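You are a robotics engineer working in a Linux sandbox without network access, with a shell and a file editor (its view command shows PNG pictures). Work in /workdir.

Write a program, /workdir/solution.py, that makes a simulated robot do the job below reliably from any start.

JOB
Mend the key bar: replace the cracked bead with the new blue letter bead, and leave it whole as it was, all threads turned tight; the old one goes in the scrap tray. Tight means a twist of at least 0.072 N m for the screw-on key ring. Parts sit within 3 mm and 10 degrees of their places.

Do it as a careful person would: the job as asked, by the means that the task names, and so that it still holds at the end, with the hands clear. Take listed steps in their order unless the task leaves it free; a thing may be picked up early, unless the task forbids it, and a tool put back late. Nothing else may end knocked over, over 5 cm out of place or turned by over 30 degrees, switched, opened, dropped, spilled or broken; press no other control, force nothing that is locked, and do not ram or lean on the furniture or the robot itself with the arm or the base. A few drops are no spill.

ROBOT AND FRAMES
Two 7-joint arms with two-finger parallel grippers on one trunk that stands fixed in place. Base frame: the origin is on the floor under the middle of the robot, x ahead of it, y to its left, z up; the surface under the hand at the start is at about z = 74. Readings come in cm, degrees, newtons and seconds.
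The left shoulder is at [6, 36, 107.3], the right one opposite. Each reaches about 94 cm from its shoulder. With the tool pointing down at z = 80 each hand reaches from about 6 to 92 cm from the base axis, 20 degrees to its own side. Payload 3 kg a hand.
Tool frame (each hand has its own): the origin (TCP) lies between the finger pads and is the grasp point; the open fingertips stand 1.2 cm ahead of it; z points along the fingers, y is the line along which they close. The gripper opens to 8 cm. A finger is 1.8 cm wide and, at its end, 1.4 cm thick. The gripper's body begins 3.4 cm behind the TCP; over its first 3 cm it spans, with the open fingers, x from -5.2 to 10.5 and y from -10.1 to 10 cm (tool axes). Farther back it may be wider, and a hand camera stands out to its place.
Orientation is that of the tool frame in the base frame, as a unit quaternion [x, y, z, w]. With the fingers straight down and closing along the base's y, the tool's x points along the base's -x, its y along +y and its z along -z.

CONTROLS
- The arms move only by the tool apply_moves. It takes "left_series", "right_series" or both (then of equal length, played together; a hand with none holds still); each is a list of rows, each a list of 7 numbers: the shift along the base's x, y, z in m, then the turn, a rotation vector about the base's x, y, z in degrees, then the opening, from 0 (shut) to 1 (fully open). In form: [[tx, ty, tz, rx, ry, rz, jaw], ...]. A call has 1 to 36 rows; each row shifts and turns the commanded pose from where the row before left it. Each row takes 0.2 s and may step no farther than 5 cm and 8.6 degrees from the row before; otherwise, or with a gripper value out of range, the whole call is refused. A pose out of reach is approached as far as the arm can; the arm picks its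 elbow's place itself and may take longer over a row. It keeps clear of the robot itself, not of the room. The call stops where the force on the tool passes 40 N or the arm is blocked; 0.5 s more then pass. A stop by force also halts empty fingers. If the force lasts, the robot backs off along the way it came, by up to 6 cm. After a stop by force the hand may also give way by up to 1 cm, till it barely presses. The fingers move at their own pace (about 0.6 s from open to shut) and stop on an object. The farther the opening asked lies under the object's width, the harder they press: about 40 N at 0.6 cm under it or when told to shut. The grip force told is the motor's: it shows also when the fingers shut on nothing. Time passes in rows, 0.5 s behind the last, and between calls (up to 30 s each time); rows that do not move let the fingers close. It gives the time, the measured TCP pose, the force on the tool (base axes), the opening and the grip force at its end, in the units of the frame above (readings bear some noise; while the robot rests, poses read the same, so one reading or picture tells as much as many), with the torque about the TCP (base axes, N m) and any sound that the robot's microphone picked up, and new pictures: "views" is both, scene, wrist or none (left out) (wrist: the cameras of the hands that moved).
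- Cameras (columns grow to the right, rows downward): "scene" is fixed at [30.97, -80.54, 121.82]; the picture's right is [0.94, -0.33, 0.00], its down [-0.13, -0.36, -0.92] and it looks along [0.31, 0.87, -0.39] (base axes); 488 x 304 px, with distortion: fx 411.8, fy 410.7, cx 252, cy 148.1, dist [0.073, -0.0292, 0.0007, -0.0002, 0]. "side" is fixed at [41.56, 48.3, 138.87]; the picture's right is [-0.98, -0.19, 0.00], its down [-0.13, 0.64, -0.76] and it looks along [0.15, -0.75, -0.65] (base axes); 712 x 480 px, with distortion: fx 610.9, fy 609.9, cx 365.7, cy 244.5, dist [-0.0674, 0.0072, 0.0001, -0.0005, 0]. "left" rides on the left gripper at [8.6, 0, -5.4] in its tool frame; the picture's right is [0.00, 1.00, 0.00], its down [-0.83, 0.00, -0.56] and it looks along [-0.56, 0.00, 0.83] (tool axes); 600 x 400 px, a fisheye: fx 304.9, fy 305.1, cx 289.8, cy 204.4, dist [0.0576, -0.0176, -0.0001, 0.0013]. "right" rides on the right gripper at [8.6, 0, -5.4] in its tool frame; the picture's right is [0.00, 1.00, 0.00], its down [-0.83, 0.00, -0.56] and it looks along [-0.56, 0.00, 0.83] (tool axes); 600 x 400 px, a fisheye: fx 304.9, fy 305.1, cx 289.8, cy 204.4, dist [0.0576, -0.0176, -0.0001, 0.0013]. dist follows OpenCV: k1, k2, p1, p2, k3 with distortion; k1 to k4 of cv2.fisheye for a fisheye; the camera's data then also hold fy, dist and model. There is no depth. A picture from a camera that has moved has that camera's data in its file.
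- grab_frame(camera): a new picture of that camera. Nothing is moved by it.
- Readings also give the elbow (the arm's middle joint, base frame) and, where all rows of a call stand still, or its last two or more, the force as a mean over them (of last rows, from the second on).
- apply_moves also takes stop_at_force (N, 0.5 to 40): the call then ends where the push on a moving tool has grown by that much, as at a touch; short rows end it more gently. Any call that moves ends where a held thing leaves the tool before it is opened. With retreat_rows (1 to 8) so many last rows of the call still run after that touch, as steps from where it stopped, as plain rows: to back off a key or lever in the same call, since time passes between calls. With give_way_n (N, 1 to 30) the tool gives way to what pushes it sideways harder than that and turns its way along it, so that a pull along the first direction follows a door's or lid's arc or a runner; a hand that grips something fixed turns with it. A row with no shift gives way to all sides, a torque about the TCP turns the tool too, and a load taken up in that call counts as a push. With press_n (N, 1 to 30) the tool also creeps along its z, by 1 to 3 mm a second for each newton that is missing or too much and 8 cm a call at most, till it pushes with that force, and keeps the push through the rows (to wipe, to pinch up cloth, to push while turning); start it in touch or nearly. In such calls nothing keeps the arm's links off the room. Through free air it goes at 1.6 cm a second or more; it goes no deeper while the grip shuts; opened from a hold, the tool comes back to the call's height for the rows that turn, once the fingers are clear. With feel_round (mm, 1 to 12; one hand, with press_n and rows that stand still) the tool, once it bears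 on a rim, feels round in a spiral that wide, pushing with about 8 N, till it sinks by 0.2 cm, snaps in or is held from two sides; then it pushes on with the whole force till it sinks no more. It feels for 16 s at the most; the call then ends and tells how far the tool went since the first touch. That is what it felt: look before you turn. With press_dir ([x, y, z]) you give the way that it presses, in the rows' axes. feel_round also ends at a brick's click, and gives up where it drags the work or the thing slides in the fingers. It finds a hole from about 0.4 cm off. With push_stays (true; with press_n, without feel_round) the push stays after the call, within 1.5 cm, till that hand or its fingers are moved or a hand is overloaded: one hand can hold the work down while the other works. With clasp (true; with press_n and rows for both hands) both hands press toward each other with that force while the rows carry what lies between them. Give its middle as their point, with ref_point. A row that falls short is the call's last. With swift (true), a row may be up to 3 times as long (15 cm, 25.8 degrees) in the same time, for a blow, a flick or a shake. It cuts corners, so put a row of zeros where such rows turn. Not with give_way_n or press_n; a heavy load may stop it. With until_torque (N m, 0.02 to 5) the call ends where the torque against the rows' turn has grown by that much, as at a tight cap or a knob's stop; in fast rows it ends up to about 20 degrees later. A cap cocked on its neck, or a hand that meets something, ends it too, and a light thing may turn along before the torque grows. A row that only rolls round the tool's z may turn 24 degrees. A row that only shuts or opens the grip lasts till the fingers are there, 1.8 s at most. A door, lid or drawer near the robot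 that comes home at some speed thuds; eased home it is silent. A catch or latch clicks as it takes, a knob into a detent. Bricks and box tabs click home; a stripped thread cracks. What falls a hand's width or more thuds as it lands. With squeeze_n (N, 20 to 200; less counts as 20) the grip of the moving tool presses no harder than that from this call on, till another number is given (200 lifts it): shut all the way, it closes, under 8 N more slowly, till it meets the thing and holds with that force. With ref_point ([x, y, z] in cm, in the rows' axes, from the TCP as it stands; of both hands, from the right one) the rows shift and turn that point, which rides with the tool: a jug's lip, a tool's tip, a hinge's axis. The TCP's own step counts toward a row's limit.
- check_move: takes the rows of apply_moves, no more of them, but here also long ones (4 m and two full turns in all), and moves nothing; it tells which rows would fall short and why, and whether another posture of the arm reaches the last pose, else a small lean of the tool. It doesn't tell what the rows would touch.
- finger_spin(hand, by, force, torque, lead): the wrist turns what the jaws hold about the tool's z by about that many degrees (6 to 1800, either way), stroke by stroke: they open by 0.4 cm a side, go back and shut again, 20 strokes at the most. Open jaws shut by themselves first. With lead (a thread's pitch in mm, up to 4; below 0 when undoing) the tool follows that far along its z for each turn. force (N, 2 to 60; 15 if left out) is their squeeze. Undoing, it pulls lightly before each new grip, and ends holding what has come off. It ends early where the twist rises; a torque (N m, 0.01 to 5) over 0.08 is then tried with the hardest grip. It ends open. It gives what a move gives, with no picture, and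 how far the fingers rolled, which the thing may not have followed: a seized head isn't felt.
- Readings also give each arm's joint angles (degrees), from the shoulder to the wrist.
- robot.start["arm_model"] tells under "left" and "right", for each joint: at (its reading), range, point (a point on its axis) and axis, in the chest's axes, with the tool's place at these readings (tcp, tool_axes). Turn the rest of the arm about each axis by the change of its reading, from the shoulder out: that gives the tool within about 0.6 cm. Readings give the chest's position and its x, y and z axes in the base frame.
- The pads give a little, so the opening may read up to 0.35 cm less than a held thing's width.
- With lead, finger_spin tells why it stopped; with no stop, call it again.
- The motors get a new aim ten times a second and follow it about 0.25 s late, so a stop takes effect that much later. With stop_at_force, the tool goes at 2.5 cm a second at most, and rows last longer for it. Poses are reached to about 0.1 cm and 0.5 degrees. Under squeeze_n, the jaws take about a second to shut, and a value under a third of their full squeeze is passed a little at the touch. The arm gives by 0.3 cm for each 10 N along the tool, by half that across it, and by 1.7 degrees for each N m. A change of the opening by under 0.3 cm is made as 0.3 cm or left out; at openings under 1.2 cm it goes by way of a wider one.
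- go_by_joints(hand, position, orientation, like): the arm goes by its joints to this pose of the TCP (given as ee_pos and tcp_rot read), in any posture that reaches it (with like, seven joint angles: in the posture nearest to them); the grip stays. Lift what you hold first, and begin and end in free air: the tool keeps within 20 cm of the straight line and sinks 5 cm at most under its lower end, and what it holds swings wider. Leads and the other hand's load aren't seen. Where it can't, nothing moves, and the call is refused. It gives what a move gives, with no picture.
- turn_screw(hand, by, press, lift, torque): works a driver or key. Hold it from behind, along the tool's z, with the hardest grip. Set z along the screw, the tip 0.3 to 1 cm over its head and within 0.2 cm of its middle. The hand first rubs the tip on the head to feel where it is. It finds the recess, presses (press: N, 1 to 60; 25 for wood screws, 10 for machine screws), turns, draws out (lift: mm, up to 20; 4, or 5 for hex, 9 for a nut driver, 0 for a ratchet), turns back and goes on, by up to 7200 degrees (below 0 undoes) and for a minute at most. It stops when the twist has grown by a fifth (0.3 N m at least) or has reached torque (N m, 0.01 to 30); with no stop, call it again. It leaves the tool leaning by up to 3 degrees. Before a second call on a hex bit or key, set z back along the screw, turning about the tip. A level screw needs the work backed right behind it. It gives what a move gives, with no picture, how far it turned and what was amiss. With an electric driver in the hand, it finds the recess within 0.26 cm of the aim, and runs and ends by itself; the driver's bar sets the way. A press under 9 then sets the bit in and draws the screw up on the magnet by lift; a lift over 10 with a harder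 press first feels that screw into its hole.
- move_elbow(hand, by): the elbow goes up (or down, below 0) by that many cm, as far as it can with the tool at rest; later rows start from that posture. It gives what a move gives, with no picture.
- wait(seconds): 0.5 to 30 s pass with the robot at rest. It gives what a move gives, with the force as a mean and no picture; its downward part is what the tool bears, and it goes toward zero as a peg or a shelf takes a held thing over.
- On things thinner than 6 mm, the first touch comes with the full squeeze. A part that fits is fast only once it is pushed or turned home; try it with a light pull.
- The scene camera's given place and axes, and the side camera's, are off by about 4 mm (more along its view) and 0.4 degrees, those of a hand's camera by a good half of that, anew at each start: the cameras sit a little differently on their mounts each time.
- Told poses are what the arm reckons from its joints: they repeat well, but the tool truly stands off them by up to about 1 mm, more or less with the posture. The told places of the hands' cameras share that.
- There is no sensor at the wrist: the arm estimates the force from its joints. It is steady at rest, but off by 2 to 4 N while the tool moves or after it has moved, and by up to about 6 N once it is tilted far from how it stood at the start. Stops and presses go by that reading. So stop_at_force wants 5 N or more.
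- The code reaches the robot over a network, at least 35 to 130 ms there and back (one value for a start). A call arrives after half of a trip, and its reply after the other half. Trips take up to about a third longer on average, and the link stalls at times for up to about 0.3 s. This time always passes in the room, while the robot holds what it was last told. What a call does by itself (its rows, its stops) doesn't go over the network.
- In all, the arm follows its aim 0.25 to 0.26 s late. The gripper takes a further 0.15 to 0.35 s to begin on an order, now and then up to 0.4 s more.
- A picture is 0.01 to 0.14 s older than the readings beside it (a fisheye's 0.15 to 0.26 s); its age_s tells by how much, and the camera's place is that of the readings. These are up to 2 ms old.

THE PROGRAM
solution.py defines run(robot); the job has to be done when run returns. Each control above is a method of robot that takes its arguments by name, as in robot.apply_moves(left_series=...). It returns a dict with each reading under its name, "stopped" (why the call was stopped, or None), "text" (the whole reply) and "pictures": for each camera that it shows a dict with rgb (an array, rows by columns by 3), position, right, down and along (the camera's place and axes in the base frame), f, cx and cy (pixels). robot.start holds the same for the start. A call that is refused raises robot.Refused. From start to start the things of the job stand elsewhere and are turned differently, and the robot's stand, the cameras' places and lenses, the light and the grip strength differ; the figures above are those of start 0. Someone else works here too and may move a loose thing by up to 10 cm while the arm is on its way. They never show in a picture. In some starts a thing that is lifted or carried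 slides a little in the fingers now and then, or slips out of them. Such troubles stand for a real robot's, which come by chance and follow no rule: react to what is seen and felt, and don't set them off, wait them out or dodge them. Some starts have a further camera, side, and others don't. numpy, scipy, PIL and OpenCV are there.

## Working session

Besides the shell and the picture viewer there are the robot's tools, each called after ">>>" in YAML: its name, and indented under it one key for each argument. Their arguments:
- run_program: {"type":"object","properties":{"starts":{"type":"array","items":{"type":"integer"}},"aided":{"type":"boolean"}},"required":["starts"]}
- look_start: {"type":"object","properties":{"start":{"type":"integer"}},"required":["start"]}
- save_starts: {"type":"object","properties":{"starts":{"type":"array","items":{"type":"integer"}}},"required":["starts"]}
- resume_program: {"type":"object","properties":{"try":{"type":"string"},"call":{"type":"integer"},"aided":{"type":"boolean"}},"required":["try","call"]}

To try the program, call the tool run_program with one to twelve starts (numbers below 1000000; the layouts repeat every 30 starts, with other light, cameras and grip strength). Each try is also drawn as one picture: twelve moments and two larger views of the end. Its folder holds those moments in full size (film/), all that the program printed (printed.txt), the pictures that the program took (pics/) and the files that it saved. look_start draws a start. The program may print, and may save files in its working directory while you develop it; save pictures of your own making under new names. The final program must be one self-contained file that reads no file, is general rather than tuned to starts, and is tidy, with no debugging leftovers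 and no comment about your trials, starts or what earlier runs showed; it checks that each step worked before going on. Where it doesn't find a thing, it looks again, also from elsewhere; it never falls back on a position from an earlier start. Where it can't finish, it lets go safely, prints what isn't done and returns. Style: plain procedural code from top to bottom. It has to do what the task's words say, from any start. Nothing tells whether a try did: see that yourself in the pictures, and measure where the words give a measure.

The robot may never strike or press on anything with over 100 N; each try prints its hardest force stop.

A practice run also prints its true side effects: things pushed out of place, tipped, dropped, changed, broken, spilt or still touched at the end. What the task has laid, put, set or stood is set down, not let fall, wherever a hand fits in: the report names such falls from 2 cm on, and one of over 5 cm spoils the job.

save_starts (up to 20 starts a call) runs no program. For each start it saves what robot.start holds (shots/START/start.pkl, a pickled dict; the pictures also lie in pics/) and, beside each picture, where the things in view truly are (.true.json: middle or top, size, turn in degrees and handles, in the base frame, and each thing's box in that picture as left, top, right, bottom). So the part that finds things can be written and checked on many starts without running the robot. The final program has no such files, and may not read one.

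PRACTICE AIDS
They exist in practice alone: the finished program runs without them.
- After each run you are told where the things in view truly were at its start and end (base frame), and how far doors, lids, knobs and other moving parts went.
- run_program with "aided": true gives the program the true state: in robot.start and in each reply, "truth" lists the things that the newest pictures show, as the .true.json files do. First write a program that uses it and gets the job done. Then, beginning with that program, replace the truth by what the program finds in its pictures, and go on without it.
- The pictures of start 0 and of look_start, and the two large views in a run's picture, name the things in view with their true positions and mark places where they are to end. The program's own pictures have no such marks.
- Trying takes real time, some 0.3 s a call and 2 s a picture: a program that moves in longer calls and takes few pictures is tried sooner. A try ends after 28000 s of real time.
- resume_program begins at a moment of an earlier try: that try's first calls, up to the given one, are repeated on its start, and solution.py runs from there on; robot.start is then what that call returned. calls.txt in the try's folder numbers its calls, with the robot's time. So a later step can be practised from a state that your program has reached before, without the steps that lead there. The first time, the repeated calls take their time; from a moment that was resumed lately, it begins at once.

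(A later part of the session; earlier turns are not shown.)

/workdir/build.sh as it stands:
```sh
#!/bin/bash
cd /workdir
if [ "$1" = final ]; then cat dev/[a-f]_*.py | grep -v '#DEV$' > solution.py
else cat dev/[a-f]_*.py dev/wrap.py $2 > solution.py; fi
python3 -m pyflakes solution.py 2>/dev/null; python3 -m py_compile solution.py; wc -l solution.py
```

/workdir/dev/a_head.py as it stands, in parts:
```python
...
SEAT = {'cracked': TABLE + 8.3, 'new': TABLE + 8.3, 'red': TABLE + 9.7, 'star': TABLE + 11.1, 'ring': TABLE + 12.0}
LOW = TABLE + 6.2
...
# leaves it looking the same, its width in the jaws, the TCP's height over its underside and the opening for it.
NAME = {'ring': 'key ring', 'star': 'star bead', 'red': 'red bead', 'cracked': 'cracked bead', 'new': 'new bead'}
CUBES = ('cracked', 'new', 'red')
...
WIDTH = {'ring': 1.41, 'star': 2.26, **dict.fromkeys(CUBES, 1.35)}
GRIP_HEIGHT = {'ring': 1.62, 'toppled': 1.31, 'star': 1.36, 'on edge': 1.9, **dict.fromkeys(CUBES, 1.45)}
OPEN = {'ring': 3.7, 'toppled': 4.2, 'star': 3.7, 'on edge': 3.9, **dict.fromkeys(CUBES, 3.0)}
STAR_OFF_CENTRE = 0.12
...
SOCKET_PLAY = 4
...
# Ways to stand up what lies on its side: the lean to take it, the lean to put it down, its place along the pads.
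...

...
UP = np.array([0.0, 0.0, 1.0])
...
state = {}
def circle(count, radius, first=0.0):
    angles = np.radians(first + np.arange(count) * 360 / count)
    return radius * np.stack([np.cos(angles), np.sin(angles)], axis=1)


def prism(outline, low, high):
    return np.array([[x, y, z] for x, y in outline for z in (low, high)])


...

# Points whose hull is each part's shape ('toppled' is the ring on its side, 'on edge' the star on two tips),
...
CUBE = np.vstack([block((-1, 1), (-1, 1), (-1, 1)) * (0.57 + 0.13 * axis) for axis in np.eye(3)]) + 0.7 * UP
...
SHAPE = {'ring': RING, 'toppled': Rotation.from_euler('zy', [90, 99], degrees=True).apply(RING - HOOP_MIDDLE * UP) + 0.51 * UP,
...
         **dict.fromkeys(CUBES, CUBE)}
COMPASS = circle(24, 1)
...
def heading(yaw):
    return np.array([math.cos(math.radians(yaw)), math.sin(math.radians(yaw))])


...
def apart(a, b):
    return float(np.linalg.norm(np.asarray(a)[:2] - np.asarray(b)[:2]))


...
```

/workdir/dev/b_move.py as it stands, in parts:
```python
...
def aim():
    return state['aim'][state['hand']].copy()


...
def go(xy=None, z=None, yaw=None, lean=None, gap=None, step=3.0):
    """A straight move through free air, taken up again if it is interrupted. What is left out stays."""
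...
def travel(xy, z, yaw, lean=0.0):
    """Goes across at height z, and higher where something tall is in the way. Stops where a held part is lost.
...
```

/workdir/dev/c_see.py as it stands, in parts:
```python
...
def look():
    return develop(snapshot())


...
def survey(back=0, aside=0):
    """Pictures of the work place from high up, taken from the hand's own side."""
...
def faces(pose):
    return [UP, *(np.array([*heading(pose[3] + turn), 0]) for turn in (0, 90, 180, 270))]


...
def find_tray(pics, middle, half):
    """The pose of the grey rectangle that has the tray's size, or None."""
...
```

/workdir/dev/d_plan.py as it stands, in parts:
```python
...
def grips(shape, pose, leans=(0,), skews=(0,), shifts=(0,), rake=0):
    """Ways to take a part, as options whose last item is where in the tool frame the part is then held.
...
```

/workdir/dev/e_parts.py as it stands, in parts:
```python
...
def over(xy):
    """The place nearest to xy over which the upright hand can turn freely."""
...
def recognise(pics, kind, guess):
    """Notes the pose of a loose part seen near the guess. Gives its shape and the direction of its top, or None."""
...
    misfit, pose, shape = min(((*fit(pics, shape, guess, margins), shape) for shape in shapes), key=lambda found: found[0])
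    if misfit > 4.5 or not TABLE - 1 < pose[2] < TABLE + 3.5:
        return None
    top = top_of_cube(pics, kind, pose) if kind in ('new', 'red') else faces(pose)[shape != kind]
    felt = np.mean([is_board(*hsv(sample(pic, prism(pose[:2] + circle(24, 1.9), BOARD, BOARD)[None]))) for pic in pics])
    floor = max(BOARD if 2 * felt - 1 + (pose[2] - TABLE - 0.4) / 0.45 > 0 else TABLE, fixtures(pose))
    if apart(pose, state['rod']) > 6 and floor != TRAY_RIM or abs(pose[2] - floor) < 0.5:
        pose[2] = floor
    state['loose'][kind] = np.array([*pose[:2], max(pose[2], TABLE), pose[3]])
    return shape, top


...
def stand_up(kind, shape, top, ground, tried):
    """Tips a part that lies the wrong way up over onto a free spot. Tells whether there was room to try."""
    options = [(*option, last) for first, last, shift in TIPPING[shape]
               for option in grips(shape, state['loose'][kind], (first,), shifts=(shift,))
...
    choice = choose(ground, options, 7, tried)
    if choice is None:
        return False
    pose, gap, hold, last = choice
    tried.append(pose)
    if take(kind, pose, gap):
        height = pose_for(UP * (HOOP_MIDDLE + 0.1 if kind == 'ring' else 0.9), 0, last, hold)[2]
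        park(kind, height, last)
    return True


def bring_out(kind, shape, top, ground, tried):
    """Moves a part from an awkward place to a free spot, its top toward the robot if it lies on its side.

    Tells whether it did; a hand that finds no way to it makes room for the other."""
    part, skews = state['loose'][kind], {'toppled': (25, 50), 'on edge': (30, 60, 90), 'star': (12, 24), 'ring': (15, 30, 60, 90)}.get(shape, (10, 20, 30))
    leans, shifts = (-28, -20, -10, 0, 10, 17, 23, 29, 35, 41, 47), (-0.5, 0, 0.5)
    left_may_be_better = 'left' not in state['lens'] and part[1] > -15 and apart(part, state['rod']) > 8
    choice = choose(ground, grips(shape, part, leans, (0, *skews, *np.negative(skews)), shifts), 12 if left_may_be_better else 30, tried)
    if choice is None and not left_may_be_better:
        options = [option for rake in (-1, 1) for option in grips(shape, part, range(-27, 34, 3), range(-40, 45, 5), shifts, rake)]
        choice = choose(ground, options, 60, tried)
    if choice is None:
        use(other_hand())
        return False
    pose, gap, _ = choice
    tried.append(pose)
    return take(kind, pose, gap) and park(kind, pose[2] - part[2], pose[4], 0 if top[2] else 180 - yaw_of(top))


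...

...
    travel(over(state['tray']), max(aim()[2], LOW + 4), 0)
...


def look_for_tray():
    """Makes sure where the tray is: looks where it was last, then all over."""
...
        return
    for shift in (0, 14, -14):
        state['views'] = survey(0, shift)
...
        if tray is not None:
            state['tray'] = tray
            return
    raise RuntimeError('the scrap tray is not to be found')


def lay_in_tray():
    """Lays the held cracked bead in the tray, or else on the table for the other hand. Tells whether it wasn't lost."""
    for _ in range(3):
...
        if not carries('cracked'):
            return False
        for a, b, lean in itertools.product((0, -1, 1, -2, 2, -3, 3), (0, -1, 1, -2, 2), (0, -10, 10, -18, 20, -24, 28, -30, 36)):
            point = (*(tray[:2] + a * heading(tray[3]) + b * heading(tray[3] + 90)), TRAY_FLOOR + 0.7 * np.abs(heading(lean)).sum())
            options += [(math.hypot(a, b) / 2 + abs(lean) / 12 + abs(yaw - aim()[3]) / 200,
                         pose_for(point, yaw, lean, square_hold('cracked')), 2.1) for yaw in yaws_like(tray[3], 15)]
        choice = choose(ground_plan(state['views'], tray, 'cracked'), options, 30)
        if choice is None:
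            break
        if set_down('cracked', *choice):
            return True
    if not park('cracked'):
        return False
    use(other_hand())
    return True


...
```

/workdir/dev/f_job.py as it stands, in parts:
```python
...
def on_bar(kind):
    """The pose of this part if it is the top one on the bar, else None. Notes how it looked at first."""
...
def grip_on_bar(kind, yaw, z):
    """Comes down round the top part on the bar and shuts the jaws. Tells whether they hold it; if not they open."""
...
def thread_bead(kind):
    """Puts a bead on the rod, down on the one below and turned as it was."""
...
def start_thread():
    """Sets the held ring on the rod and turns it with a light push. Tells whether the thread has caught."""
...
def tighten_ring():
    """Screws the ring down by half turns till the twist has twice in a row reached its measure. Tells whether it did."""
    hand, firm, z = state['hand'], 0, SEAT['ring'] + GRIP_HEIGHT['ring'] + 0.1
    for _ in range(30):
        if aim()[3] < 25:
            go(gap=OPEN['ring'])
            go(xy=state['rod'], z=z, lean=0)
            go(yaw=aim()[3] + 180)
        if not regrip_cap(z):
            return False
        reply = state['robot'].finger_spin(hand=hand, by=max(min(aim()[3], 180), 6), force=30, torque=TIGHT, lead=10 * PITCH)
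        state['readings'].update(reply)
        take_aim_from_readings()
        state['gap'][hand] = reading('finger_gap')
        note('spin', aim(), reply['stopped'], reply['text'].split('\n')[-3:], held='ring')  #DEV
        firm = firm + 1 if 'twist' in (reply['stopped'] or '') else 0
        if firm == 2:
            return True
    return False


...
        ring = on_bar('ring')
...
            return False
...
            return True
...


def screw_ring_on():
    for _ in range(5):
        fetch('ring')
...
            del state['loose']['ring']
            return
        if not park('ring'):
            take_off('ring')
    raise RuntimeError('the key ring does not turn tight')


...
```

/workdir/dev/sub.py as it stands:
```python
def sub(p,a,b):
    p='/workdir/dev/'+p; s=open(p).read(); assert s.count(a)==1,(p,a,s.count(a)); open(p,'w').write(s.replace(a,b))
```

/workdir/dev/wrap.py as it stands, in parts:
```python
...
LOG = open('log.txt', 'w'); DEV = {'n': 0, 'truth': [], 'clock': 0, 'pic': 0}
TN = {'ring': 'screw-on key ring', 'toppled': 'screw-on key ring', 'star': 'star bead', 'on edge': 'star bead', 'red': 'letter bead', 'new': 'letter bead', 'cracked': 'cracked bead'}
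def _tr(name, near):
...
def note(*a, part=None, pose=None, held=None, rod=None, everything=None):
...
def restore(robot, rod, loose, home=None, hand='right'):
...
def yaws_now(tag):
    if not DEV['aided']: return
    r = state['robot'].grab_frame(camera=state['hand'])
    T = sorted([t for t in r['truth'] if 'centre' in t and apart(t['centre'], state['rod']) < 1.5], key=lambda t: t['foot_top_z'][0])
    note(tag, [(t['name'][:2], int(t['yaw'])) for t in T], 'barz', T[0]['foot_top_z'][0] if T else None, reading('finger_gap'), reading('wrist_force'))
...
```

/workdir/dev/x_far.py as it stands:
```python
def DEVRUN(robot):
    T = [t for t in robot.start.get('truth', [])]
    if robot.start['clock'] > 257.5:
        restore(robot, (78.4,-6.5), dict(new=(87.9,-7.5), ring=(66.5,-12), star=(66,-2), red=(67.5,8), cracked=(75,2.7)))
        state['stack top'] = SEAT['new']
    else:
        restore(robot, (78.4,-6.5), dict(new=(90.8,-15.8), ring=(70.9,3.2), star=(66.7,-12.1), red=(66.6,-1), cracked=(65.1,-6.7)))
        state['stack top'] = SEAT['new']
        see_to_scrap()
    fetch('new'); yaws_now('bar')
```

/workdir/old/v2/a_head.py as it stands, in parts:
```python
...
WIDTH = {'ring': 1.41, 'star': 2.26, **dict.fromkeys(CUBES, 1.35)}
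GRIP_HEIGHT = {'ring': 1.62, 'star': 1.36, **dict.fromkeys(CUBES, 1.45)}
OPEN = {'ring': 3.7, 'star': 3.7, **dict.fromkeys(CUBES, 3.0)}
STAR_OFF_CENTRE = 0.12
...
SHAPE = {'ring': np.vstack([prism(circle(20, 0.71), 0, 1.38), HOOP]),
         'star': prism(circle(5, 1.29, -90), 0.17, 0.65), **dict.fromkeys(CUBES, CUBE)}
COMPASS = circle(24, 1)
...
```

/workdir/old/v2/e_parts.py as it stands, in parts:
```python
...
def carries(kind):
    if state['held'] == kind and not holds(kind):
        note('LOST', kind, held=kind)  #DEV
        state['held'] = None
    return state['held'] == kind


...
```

```bash
cd /workdir; python3 - <<'E'
exec(open('/workdir/dev/sub.py').read())
s=open('/workdir/dev/f_job.py').read()
a=s[s.index("        if firm == 2:\n"):s.index("def screw_ring_on")]
sub('f_job.py',a,'''        if firm == 2:
            return True
    return False


def ring_is_home():
    """Tells whether the tight ring sits down on the beads. If it stopped short of its old heading, turns it on to that."""
    for tries_left in (2, 1, 0):
        ring = on_bar('ring')
        if ring is None or ring[2] > SEAT['ring'] + 0.3:
            return False
        short = (ring[3] - state['home']['ring'] + SOCKET_PLAY) % 180
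        if not tries_left or not 5 < short < 55:
            return True
        if grip_on_bar('ring', ring[3], SEAT['ring'] + GRIP_HEIGHT['ring'] + 0.1):
            go(yaw=ring[3] - short - 2)
            note('turned on', round(short), held='ring')  #DEV


''')
sub('f_job.py',"if start_thread() and tighten_ring():","if start_thread() and tighten_ring() and ring_is_home():")
s=open('/workdir/dev/e_parts.py').read()
a=s[s.index("def look_for_tray"):s.index("def lay_in_tray")]
sub('e_parts.py',a,'''def glimpse_tray():
    travel(over(state['tray']), max(aim()[2], LOW + 4), 0)
    return find_tray([look()], state['tray'], 14)


def look_for_tray():
    """Makes sure where the tray is: looks where it was last, then all over."""
    tray = glimpse_tray()
    if tray is not None and apart(tray, state['tray']) < 2 and abs(heading(tray[3]) @ heading(state['tray'][3])) > 0.95:
        return
    for shift in (0, 14, -14):
        state['views'] = survey(0, shift)
        tray = find_tray(state['views'], state['rod'] + (0, 3), 32)
        if tray is not None:
            state['tray'] = tray
            return
    raise RuntimeError('the scrap tray is not to be found')


''')
sub('e_parts.py','''        look_for_tray()
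        if not carries('cracked'):
            return False
        tray, options = state['tray'], []
''','''        tray, options = glimpse_tray(), []
        tray = state['tray'] = state['tray'] if tray is None else tray
        if not carries('cracked'):
            return False
''')
# star on edge
sub('a_head.py',"""COLOUR = {'ring': (42, 17, 0.3), 'toppled': (42, 17, 0.3), 'star': (341, 22, 0.28), 'star over red': (335, 20, 0.32),
          'red': (357, 20, 0.42), 'cracked': (208, 20, 0.43), 'new': (208, 20, 0.43)}
PERIOD = {'ring': 180, 'toppled': 360, 'star': 72, **dict.fromkeys(CUBES, 90)}""","""FALLEN = {'ring': 'toppled', 'star': 'on edge'}
COLOUR = {'ring': (42, 17, 0.3), 'toppled': (42, 17, 0.3), 'star': (341, 22, 0.28), 'on edge': (341, 22, 0.28),
          'star over red': (335, 20, 0.32), 'red': (357, 20, 0.42), 'cracked': (208, 20, 0.43), 'new': (208, 20, 0.43)}
PERIOD = {'ring': 180, 'toppled': 360, 'star': 72, 'on edge': 180, **dict.fromkeys(CUBES, 90)}""")
sub('a_head.py',"'star': 1.36, **dict","'star': 1.36, 'on edge': 1.9, **dict")
sub('a_head.py',"'star': 3.7, **dict","'star': 3.7, 'on edge': 3.9, **dict")
sub('a_head.py',"TIPPING = {'toppled': [(48, -38, -0.6)], **dict.fromkeys(CUBES, [(-20, 44, 0.0), (40, -24, -0.4)])}","TIPPING = {'toppled': [(48, -38, -0.6)], **dict.fromkeys((*CUBES, 'on edge'), [(-20, 44, 0.0), (40, -24, -0.4)])}")
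sub('a_head.py',"""         'star': prism(circle(5, 1.29, -90), 0.17, 0.65), **dict.fromkeys(CUBES, CUBE)}""","""         'star': prism(circle(5, 1.29, -90), 0.17, 0.65), 'on edge': prism(circle(5, 1.29), -0.24, 0.24)[:, ::-1] + 1.05 * UP,
         **dict.fromkeys(CUBES, CUBE)}""")
sub('a_head.py',"('toppled' is the ring on its side), and the directions to compare outlines in.","('toppled' is the ring on its side, 'on edge' the star on two tips),\n# and the directions to compare outlines in.")
sub('e_parts.py',"""    shapes, margins = (('ring', 'toppled'), (2.0, 0.8, 0.25)) if kind == 'ring' else ((kind,), (0.9, 0.25))
""","""    shapes, margins = sorted({kind, FALLEN.get(kind, kind)}), (2.0, 0.8, 0.25) if kind in FALLEN else (0.9, 0.25)
""")
sub('e_parts.py',"faces(pose)[shape == 'toppled']","faces(pose)[shape != kind]")
sub('e_parts.py',"""    options = [(*option, last) for first, last, shift in TIPPING[shape]
               for option in grips(shape, state['loose'][kind], (first,), shifts=(shift,))
               if np.sign(first - last) * heading(option[1][3]) @ top[:2] - top[2] > 0.9]
""","""    options = [(*option, last) for first, last, shift in TIPPING[shape]
               for option in grips(shape, state['loose'][kind], (first,), shifts=(shift,))
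               for way in ([top] if kind in ('ring', 'red') else [top, -top])
               if np.sign(first - last) * heading(option[1][3]) @ way[:2] - way[2] > 0.9]
""")
sub('e_parts.py',"{'toppled': (25, 50), 'star'","{'toppled': (25, 50), 'on edge': (30, 60, 90), 'star'")
sub('wrap.py',"'star': 'star bead',","'star': 'star bead', 'on edge': 'star bead',")
E
sed -i "s/yaws_now('bar')/yaws_now('bar')/" dev/x_far.py
cat > dev/x_edge.py <<'E'
def DEVRUN(robot):
    restore(robot, (78.45,-6.5), dict(ring=(70.5,3.9), star=(69.8,-2.7), cracked=(84.9,.8)))
    state['stack top'] = SEAT['star']; state['home']['star'] = 93
    thread_bead('star'); yaws_now('bar')
E
./build.sh dev dev/x_edge.py; grep -n "fit star" runs/041_start6/log.txt | sed -n 2,3p | cut -c1-60;  grep "fit red" runs/041_start6/log.txt | tail -1 | cut -c1-60
```

```text
1446 solution.py
29:197 #158 fit star [ 69.73  -2.73  74.45 119.2 ] 4.2  ERR 
117:600 #483 fit star [ 69.67  -2.77  74.67 129.24] 4.7  ERR
594 #477 fit red [78.48 -6.53 83.63 92.29] 0.4  ERR [-0.12 -
```

>>> resume_program:
  try: "041_start6"
  call: 477
  aided: true

```text
start 6: the program ran to its end; ended at 729 s after 108 calls; force stops 0; side effects: none; picture: runs/043_start6/film.png
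truly, at the start (base frame, cm): bead bar middle [78.5, -6.5, 81.0], turned -90.0 degrees; flower bead middle [78.5, -6.5, 77.6], turned -90.0 degrees; letter bead middle [78.5, -6.5, 78.8], turned -90.0 degrees; letter bead middle [78.5, -6.5, 80.2], turned -90.0 degrees; letter bead middle [78.5, -6.5, 81.6], turned -90.0 degrees; letter bead middle [90.8, -15.8, 74.7], turned -104.0 degrees; letter bead middle [78.5, -6.5, 84.4], turned -90.0 degrees; star bead middle [78.6, -6.5, 85.5], turned -90.0 degrees; screw-on key ring middle [78.5, -6.6, 88.0], turned -90.0 degrees; cracked bead middle [78.5, -6.5, 83.0], turned -90.0 degrees; scrap tray top [85.3, -1.1, 74.4], turned 98.0 degrees; spare bead middle [75.5, -28.8, 75.6], turned -86.0 degrees; capsule cup middle [65.5, -44.0, 75.3], turned -90.0 degrees; felt bead board middle [75.5, -26.5, 74.5], turned -90.0 degrees; spare bead middle [75.5, -19.6, 75.6], turned -89.0 degrees; capsule cup middle [75.0, -44.0, 75.3], turned -90.0 degrees
truly, at the end (base frame, cm): bead bar middle [78.5, -6.5, 81.0], turned -87.0 degrees; flower bead middle [78.5, -6.5, 77.6], turned -87.0 degrees; letter bead middle [78.5, -6.5, 78.8], turned -87.0 degrees; letter bead middle [78.5, -6.5, 80.2], turned -87.0 degrees; letter bead middle [78.5, -6.5, 81.6], turned -87.0 degrees; letter bead middle [78.5, -6.6, 83.0], turned -177.0 degrees; letter bead middle [78.6, -6.5, 84.4], turned -87.0 degrees; star bead middle [78.4, -6.5, 85.5], turned 57.0 degrees; screw-on key ring middle [70.5, 3.9, 76.0], turned -12.0 degrees; cracked bead middle [84.9, 0.8, 75.1], turned 109.0 degrees; scrap tray top [85.3, -0.9, 74.4], turned 98.0 degrees; scrap tray middle [85.3, -0.9, 75.1], turned 98.0 degrees; spare bead middle [75.5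, -19.6, 75.6], turned -89.0 degrees; felt bead board middle [75.5, -26.5, 74.5], turned -90.0 degrees; spare bead middle [75.5, -28.8, 75.6], turned -86.0 degrees; leaflet middle [104.1, -15.6, 87.3], turned -87.0 degrees
```

```bash
cd /workdir; grep -v "side" runs/043_start6/log.txt | sed 's/  */ /g' | cut -c1-130 | head -40
```

```text
607 #11 lens [174.38 165. 190.81] [ 0.12 0. -0.07]
607 #11 tray [84.95 -1. 74.4 95. ] 0.64
616 #17 fit on edge [ 69.57 -2.84 74.1 114.77] 1.3 ERR [ -0.23 -0.14 0.6 -88.23] tilt90
616 #17 fit star [69.65 -2.74 74.53 58.8 ] 4.5 ERR [-0.15 -0.04 1.03 35.8 ] tilt90
622 #23 fit on edge [ 69.57 -2.88 74.08 115.87] 1.8 ERR [ -0.23 -0.18 0.58 -87.13] tilt90
622 #23 fit star [ 69.65 -2.72 74.54 128.73] 4.7 ERR [-0.15 -0.02 1.04 33.73] tilt90
622 #23 nochoice 0 7 20
622 #25 choice 0 2.5 [69.6 -2.59 76.11 85.87 17. ] 3.9 [0. 0. 1.] 0.0
634 #31 gripped star 2.47 22.1 0.05 HELD [ 0.13 -0.11 -2.66] yaw-157.0 tilt90
634 #32 choice 0 0.0 [ 66.95 9. 76.11 150. 17. ] 3.97 0.0
643 #36 setting star 0.04 [-2.8, -2.2, 4.0] HELD [ 0.15 0.01 -2.65] yaw-93.0 tilt90
652 #44 fit on edge [ 66.99 8.82 74.03 173.49] 1.6 ERR [-0.11 -0.18 0.53 86.49] tilt90
652 #44 fit star [ 67.06 8.9 74.61 168.38] 4.1 ERR [-0.04 -0.1 1.11 9.38] tilt90
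658 #50 fit on edge [ 66.91 8.85 73.99 170.32] 2.5 ERR [-0.19 -0.15 0.49 83.32] tilt90
658 #50 fit star [ 67.09 8.86 74.56 157.17] 5.1 ERR [-0.01 -0.14 1.06 -1.83] tilt90
658 #51 choice 0 6.4 [ 66.56 8.91 76.14 -9.68 -20. ] 3.9 [0. 0. 1.05] 44 2.3
671 #61 gripped star 2.41 21.6 0.08 HELD [ 0.54 0.08 -2.72] yaw-93.0 tilt90
671 #62 choice 0 1.1 [ 66.45 -12. 75.65 -39.68 44. ] 3.91 0.3
684 #66 setting star 0.05 [1.1, -6.0, 6.2] HELD [-0.52 0.65 -1.8 ] yaw-60.0 tilt19
686 #69 released star HELD [-0.49 0.72 -1.68] yaw-59.0 tilt0
693 #75 fit on edge [ 65.62 -11.52 73.45 -48.86] 3.4 ERR [-0.28 -0.22 -0.55 10.14] tilt0
693 #75 fit star [ 65.66 -11.39 73.95 -22.76] 1.0 ERR [-0.24 -0.09 -0.05 0.24] tilt0
693 #76 choice 0 0.0 [ 65.62 -11.5 75.36 -22.76 0. ] 3.7 [0. 0.12 0.75] 0.0
700 #82 fit on edge [ 65.48 -11.44 73.61 -64.55] 3.4 ERR [-0.42 -0.14 -0.39 -5.55] tilt0
700 #82 fit star [ 65.7 -11.41 73.99 -25.2 ] 0.9 ERR [-0.2 -0.11 -0.01 -2.2 ] tilt0
707 #88 gripped star 2.28 22.3 0.02 HELD [ 0.13 0.15 -1.38] yaw-61.0 tilt0
712 #90 jaw -0.02
714 #93 aim star 0 0 [78.53 -6.48 89.14] HELD [-0.13 -0.02 -1.44] yaw57.0 tilt0 BAR z75.2 yaw-87.0 tilt0
717 #95 entry -0.57 [0.1, -0.9, 1.4] HELD [-0.15 0.08 -1.39] yaw57.0 tilt0 BAR z75.2 yaw-87.0 tilt0
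720 #98 seat 0.04 [0.4, 0.1, -0.4] HELD [-0.16 0.07 -1.4 ] yaw57.0 tilt0 BAR z75.2 yaw-87.0 tilt0
728 #105 fit star [78.43 -6.53 84.96 94.25] 1.0 ERR [ 0.03 -0.03 -0.14 1.25] tilt0
728 #106 bar [('be', -87), ('fl', -87), ('le', -87), ('le', -87), ('le', -87), ('le', -177), ('le', -87), ('st', 57)] barz 75.2 3.
728 #106 right [('bead b', -87.0, 0, 75.2), ('flower', -87.0, 0, 77.2), ('letter', -87.0, 0, 78.1), ('letter', -87.0, 0, 79.5), ('
728 #106 scene [('bead b', -87.0, 0, 75.2), ('flower', -87.0, 0, 77.2), ('letter', -87.0, 0, 78.1), ('letter', -87.0, 0, 79.5), ('
728 #106 END
```

```bash
cd /workdir; ./build.sh dev
```

```text
1442 solution.py
```

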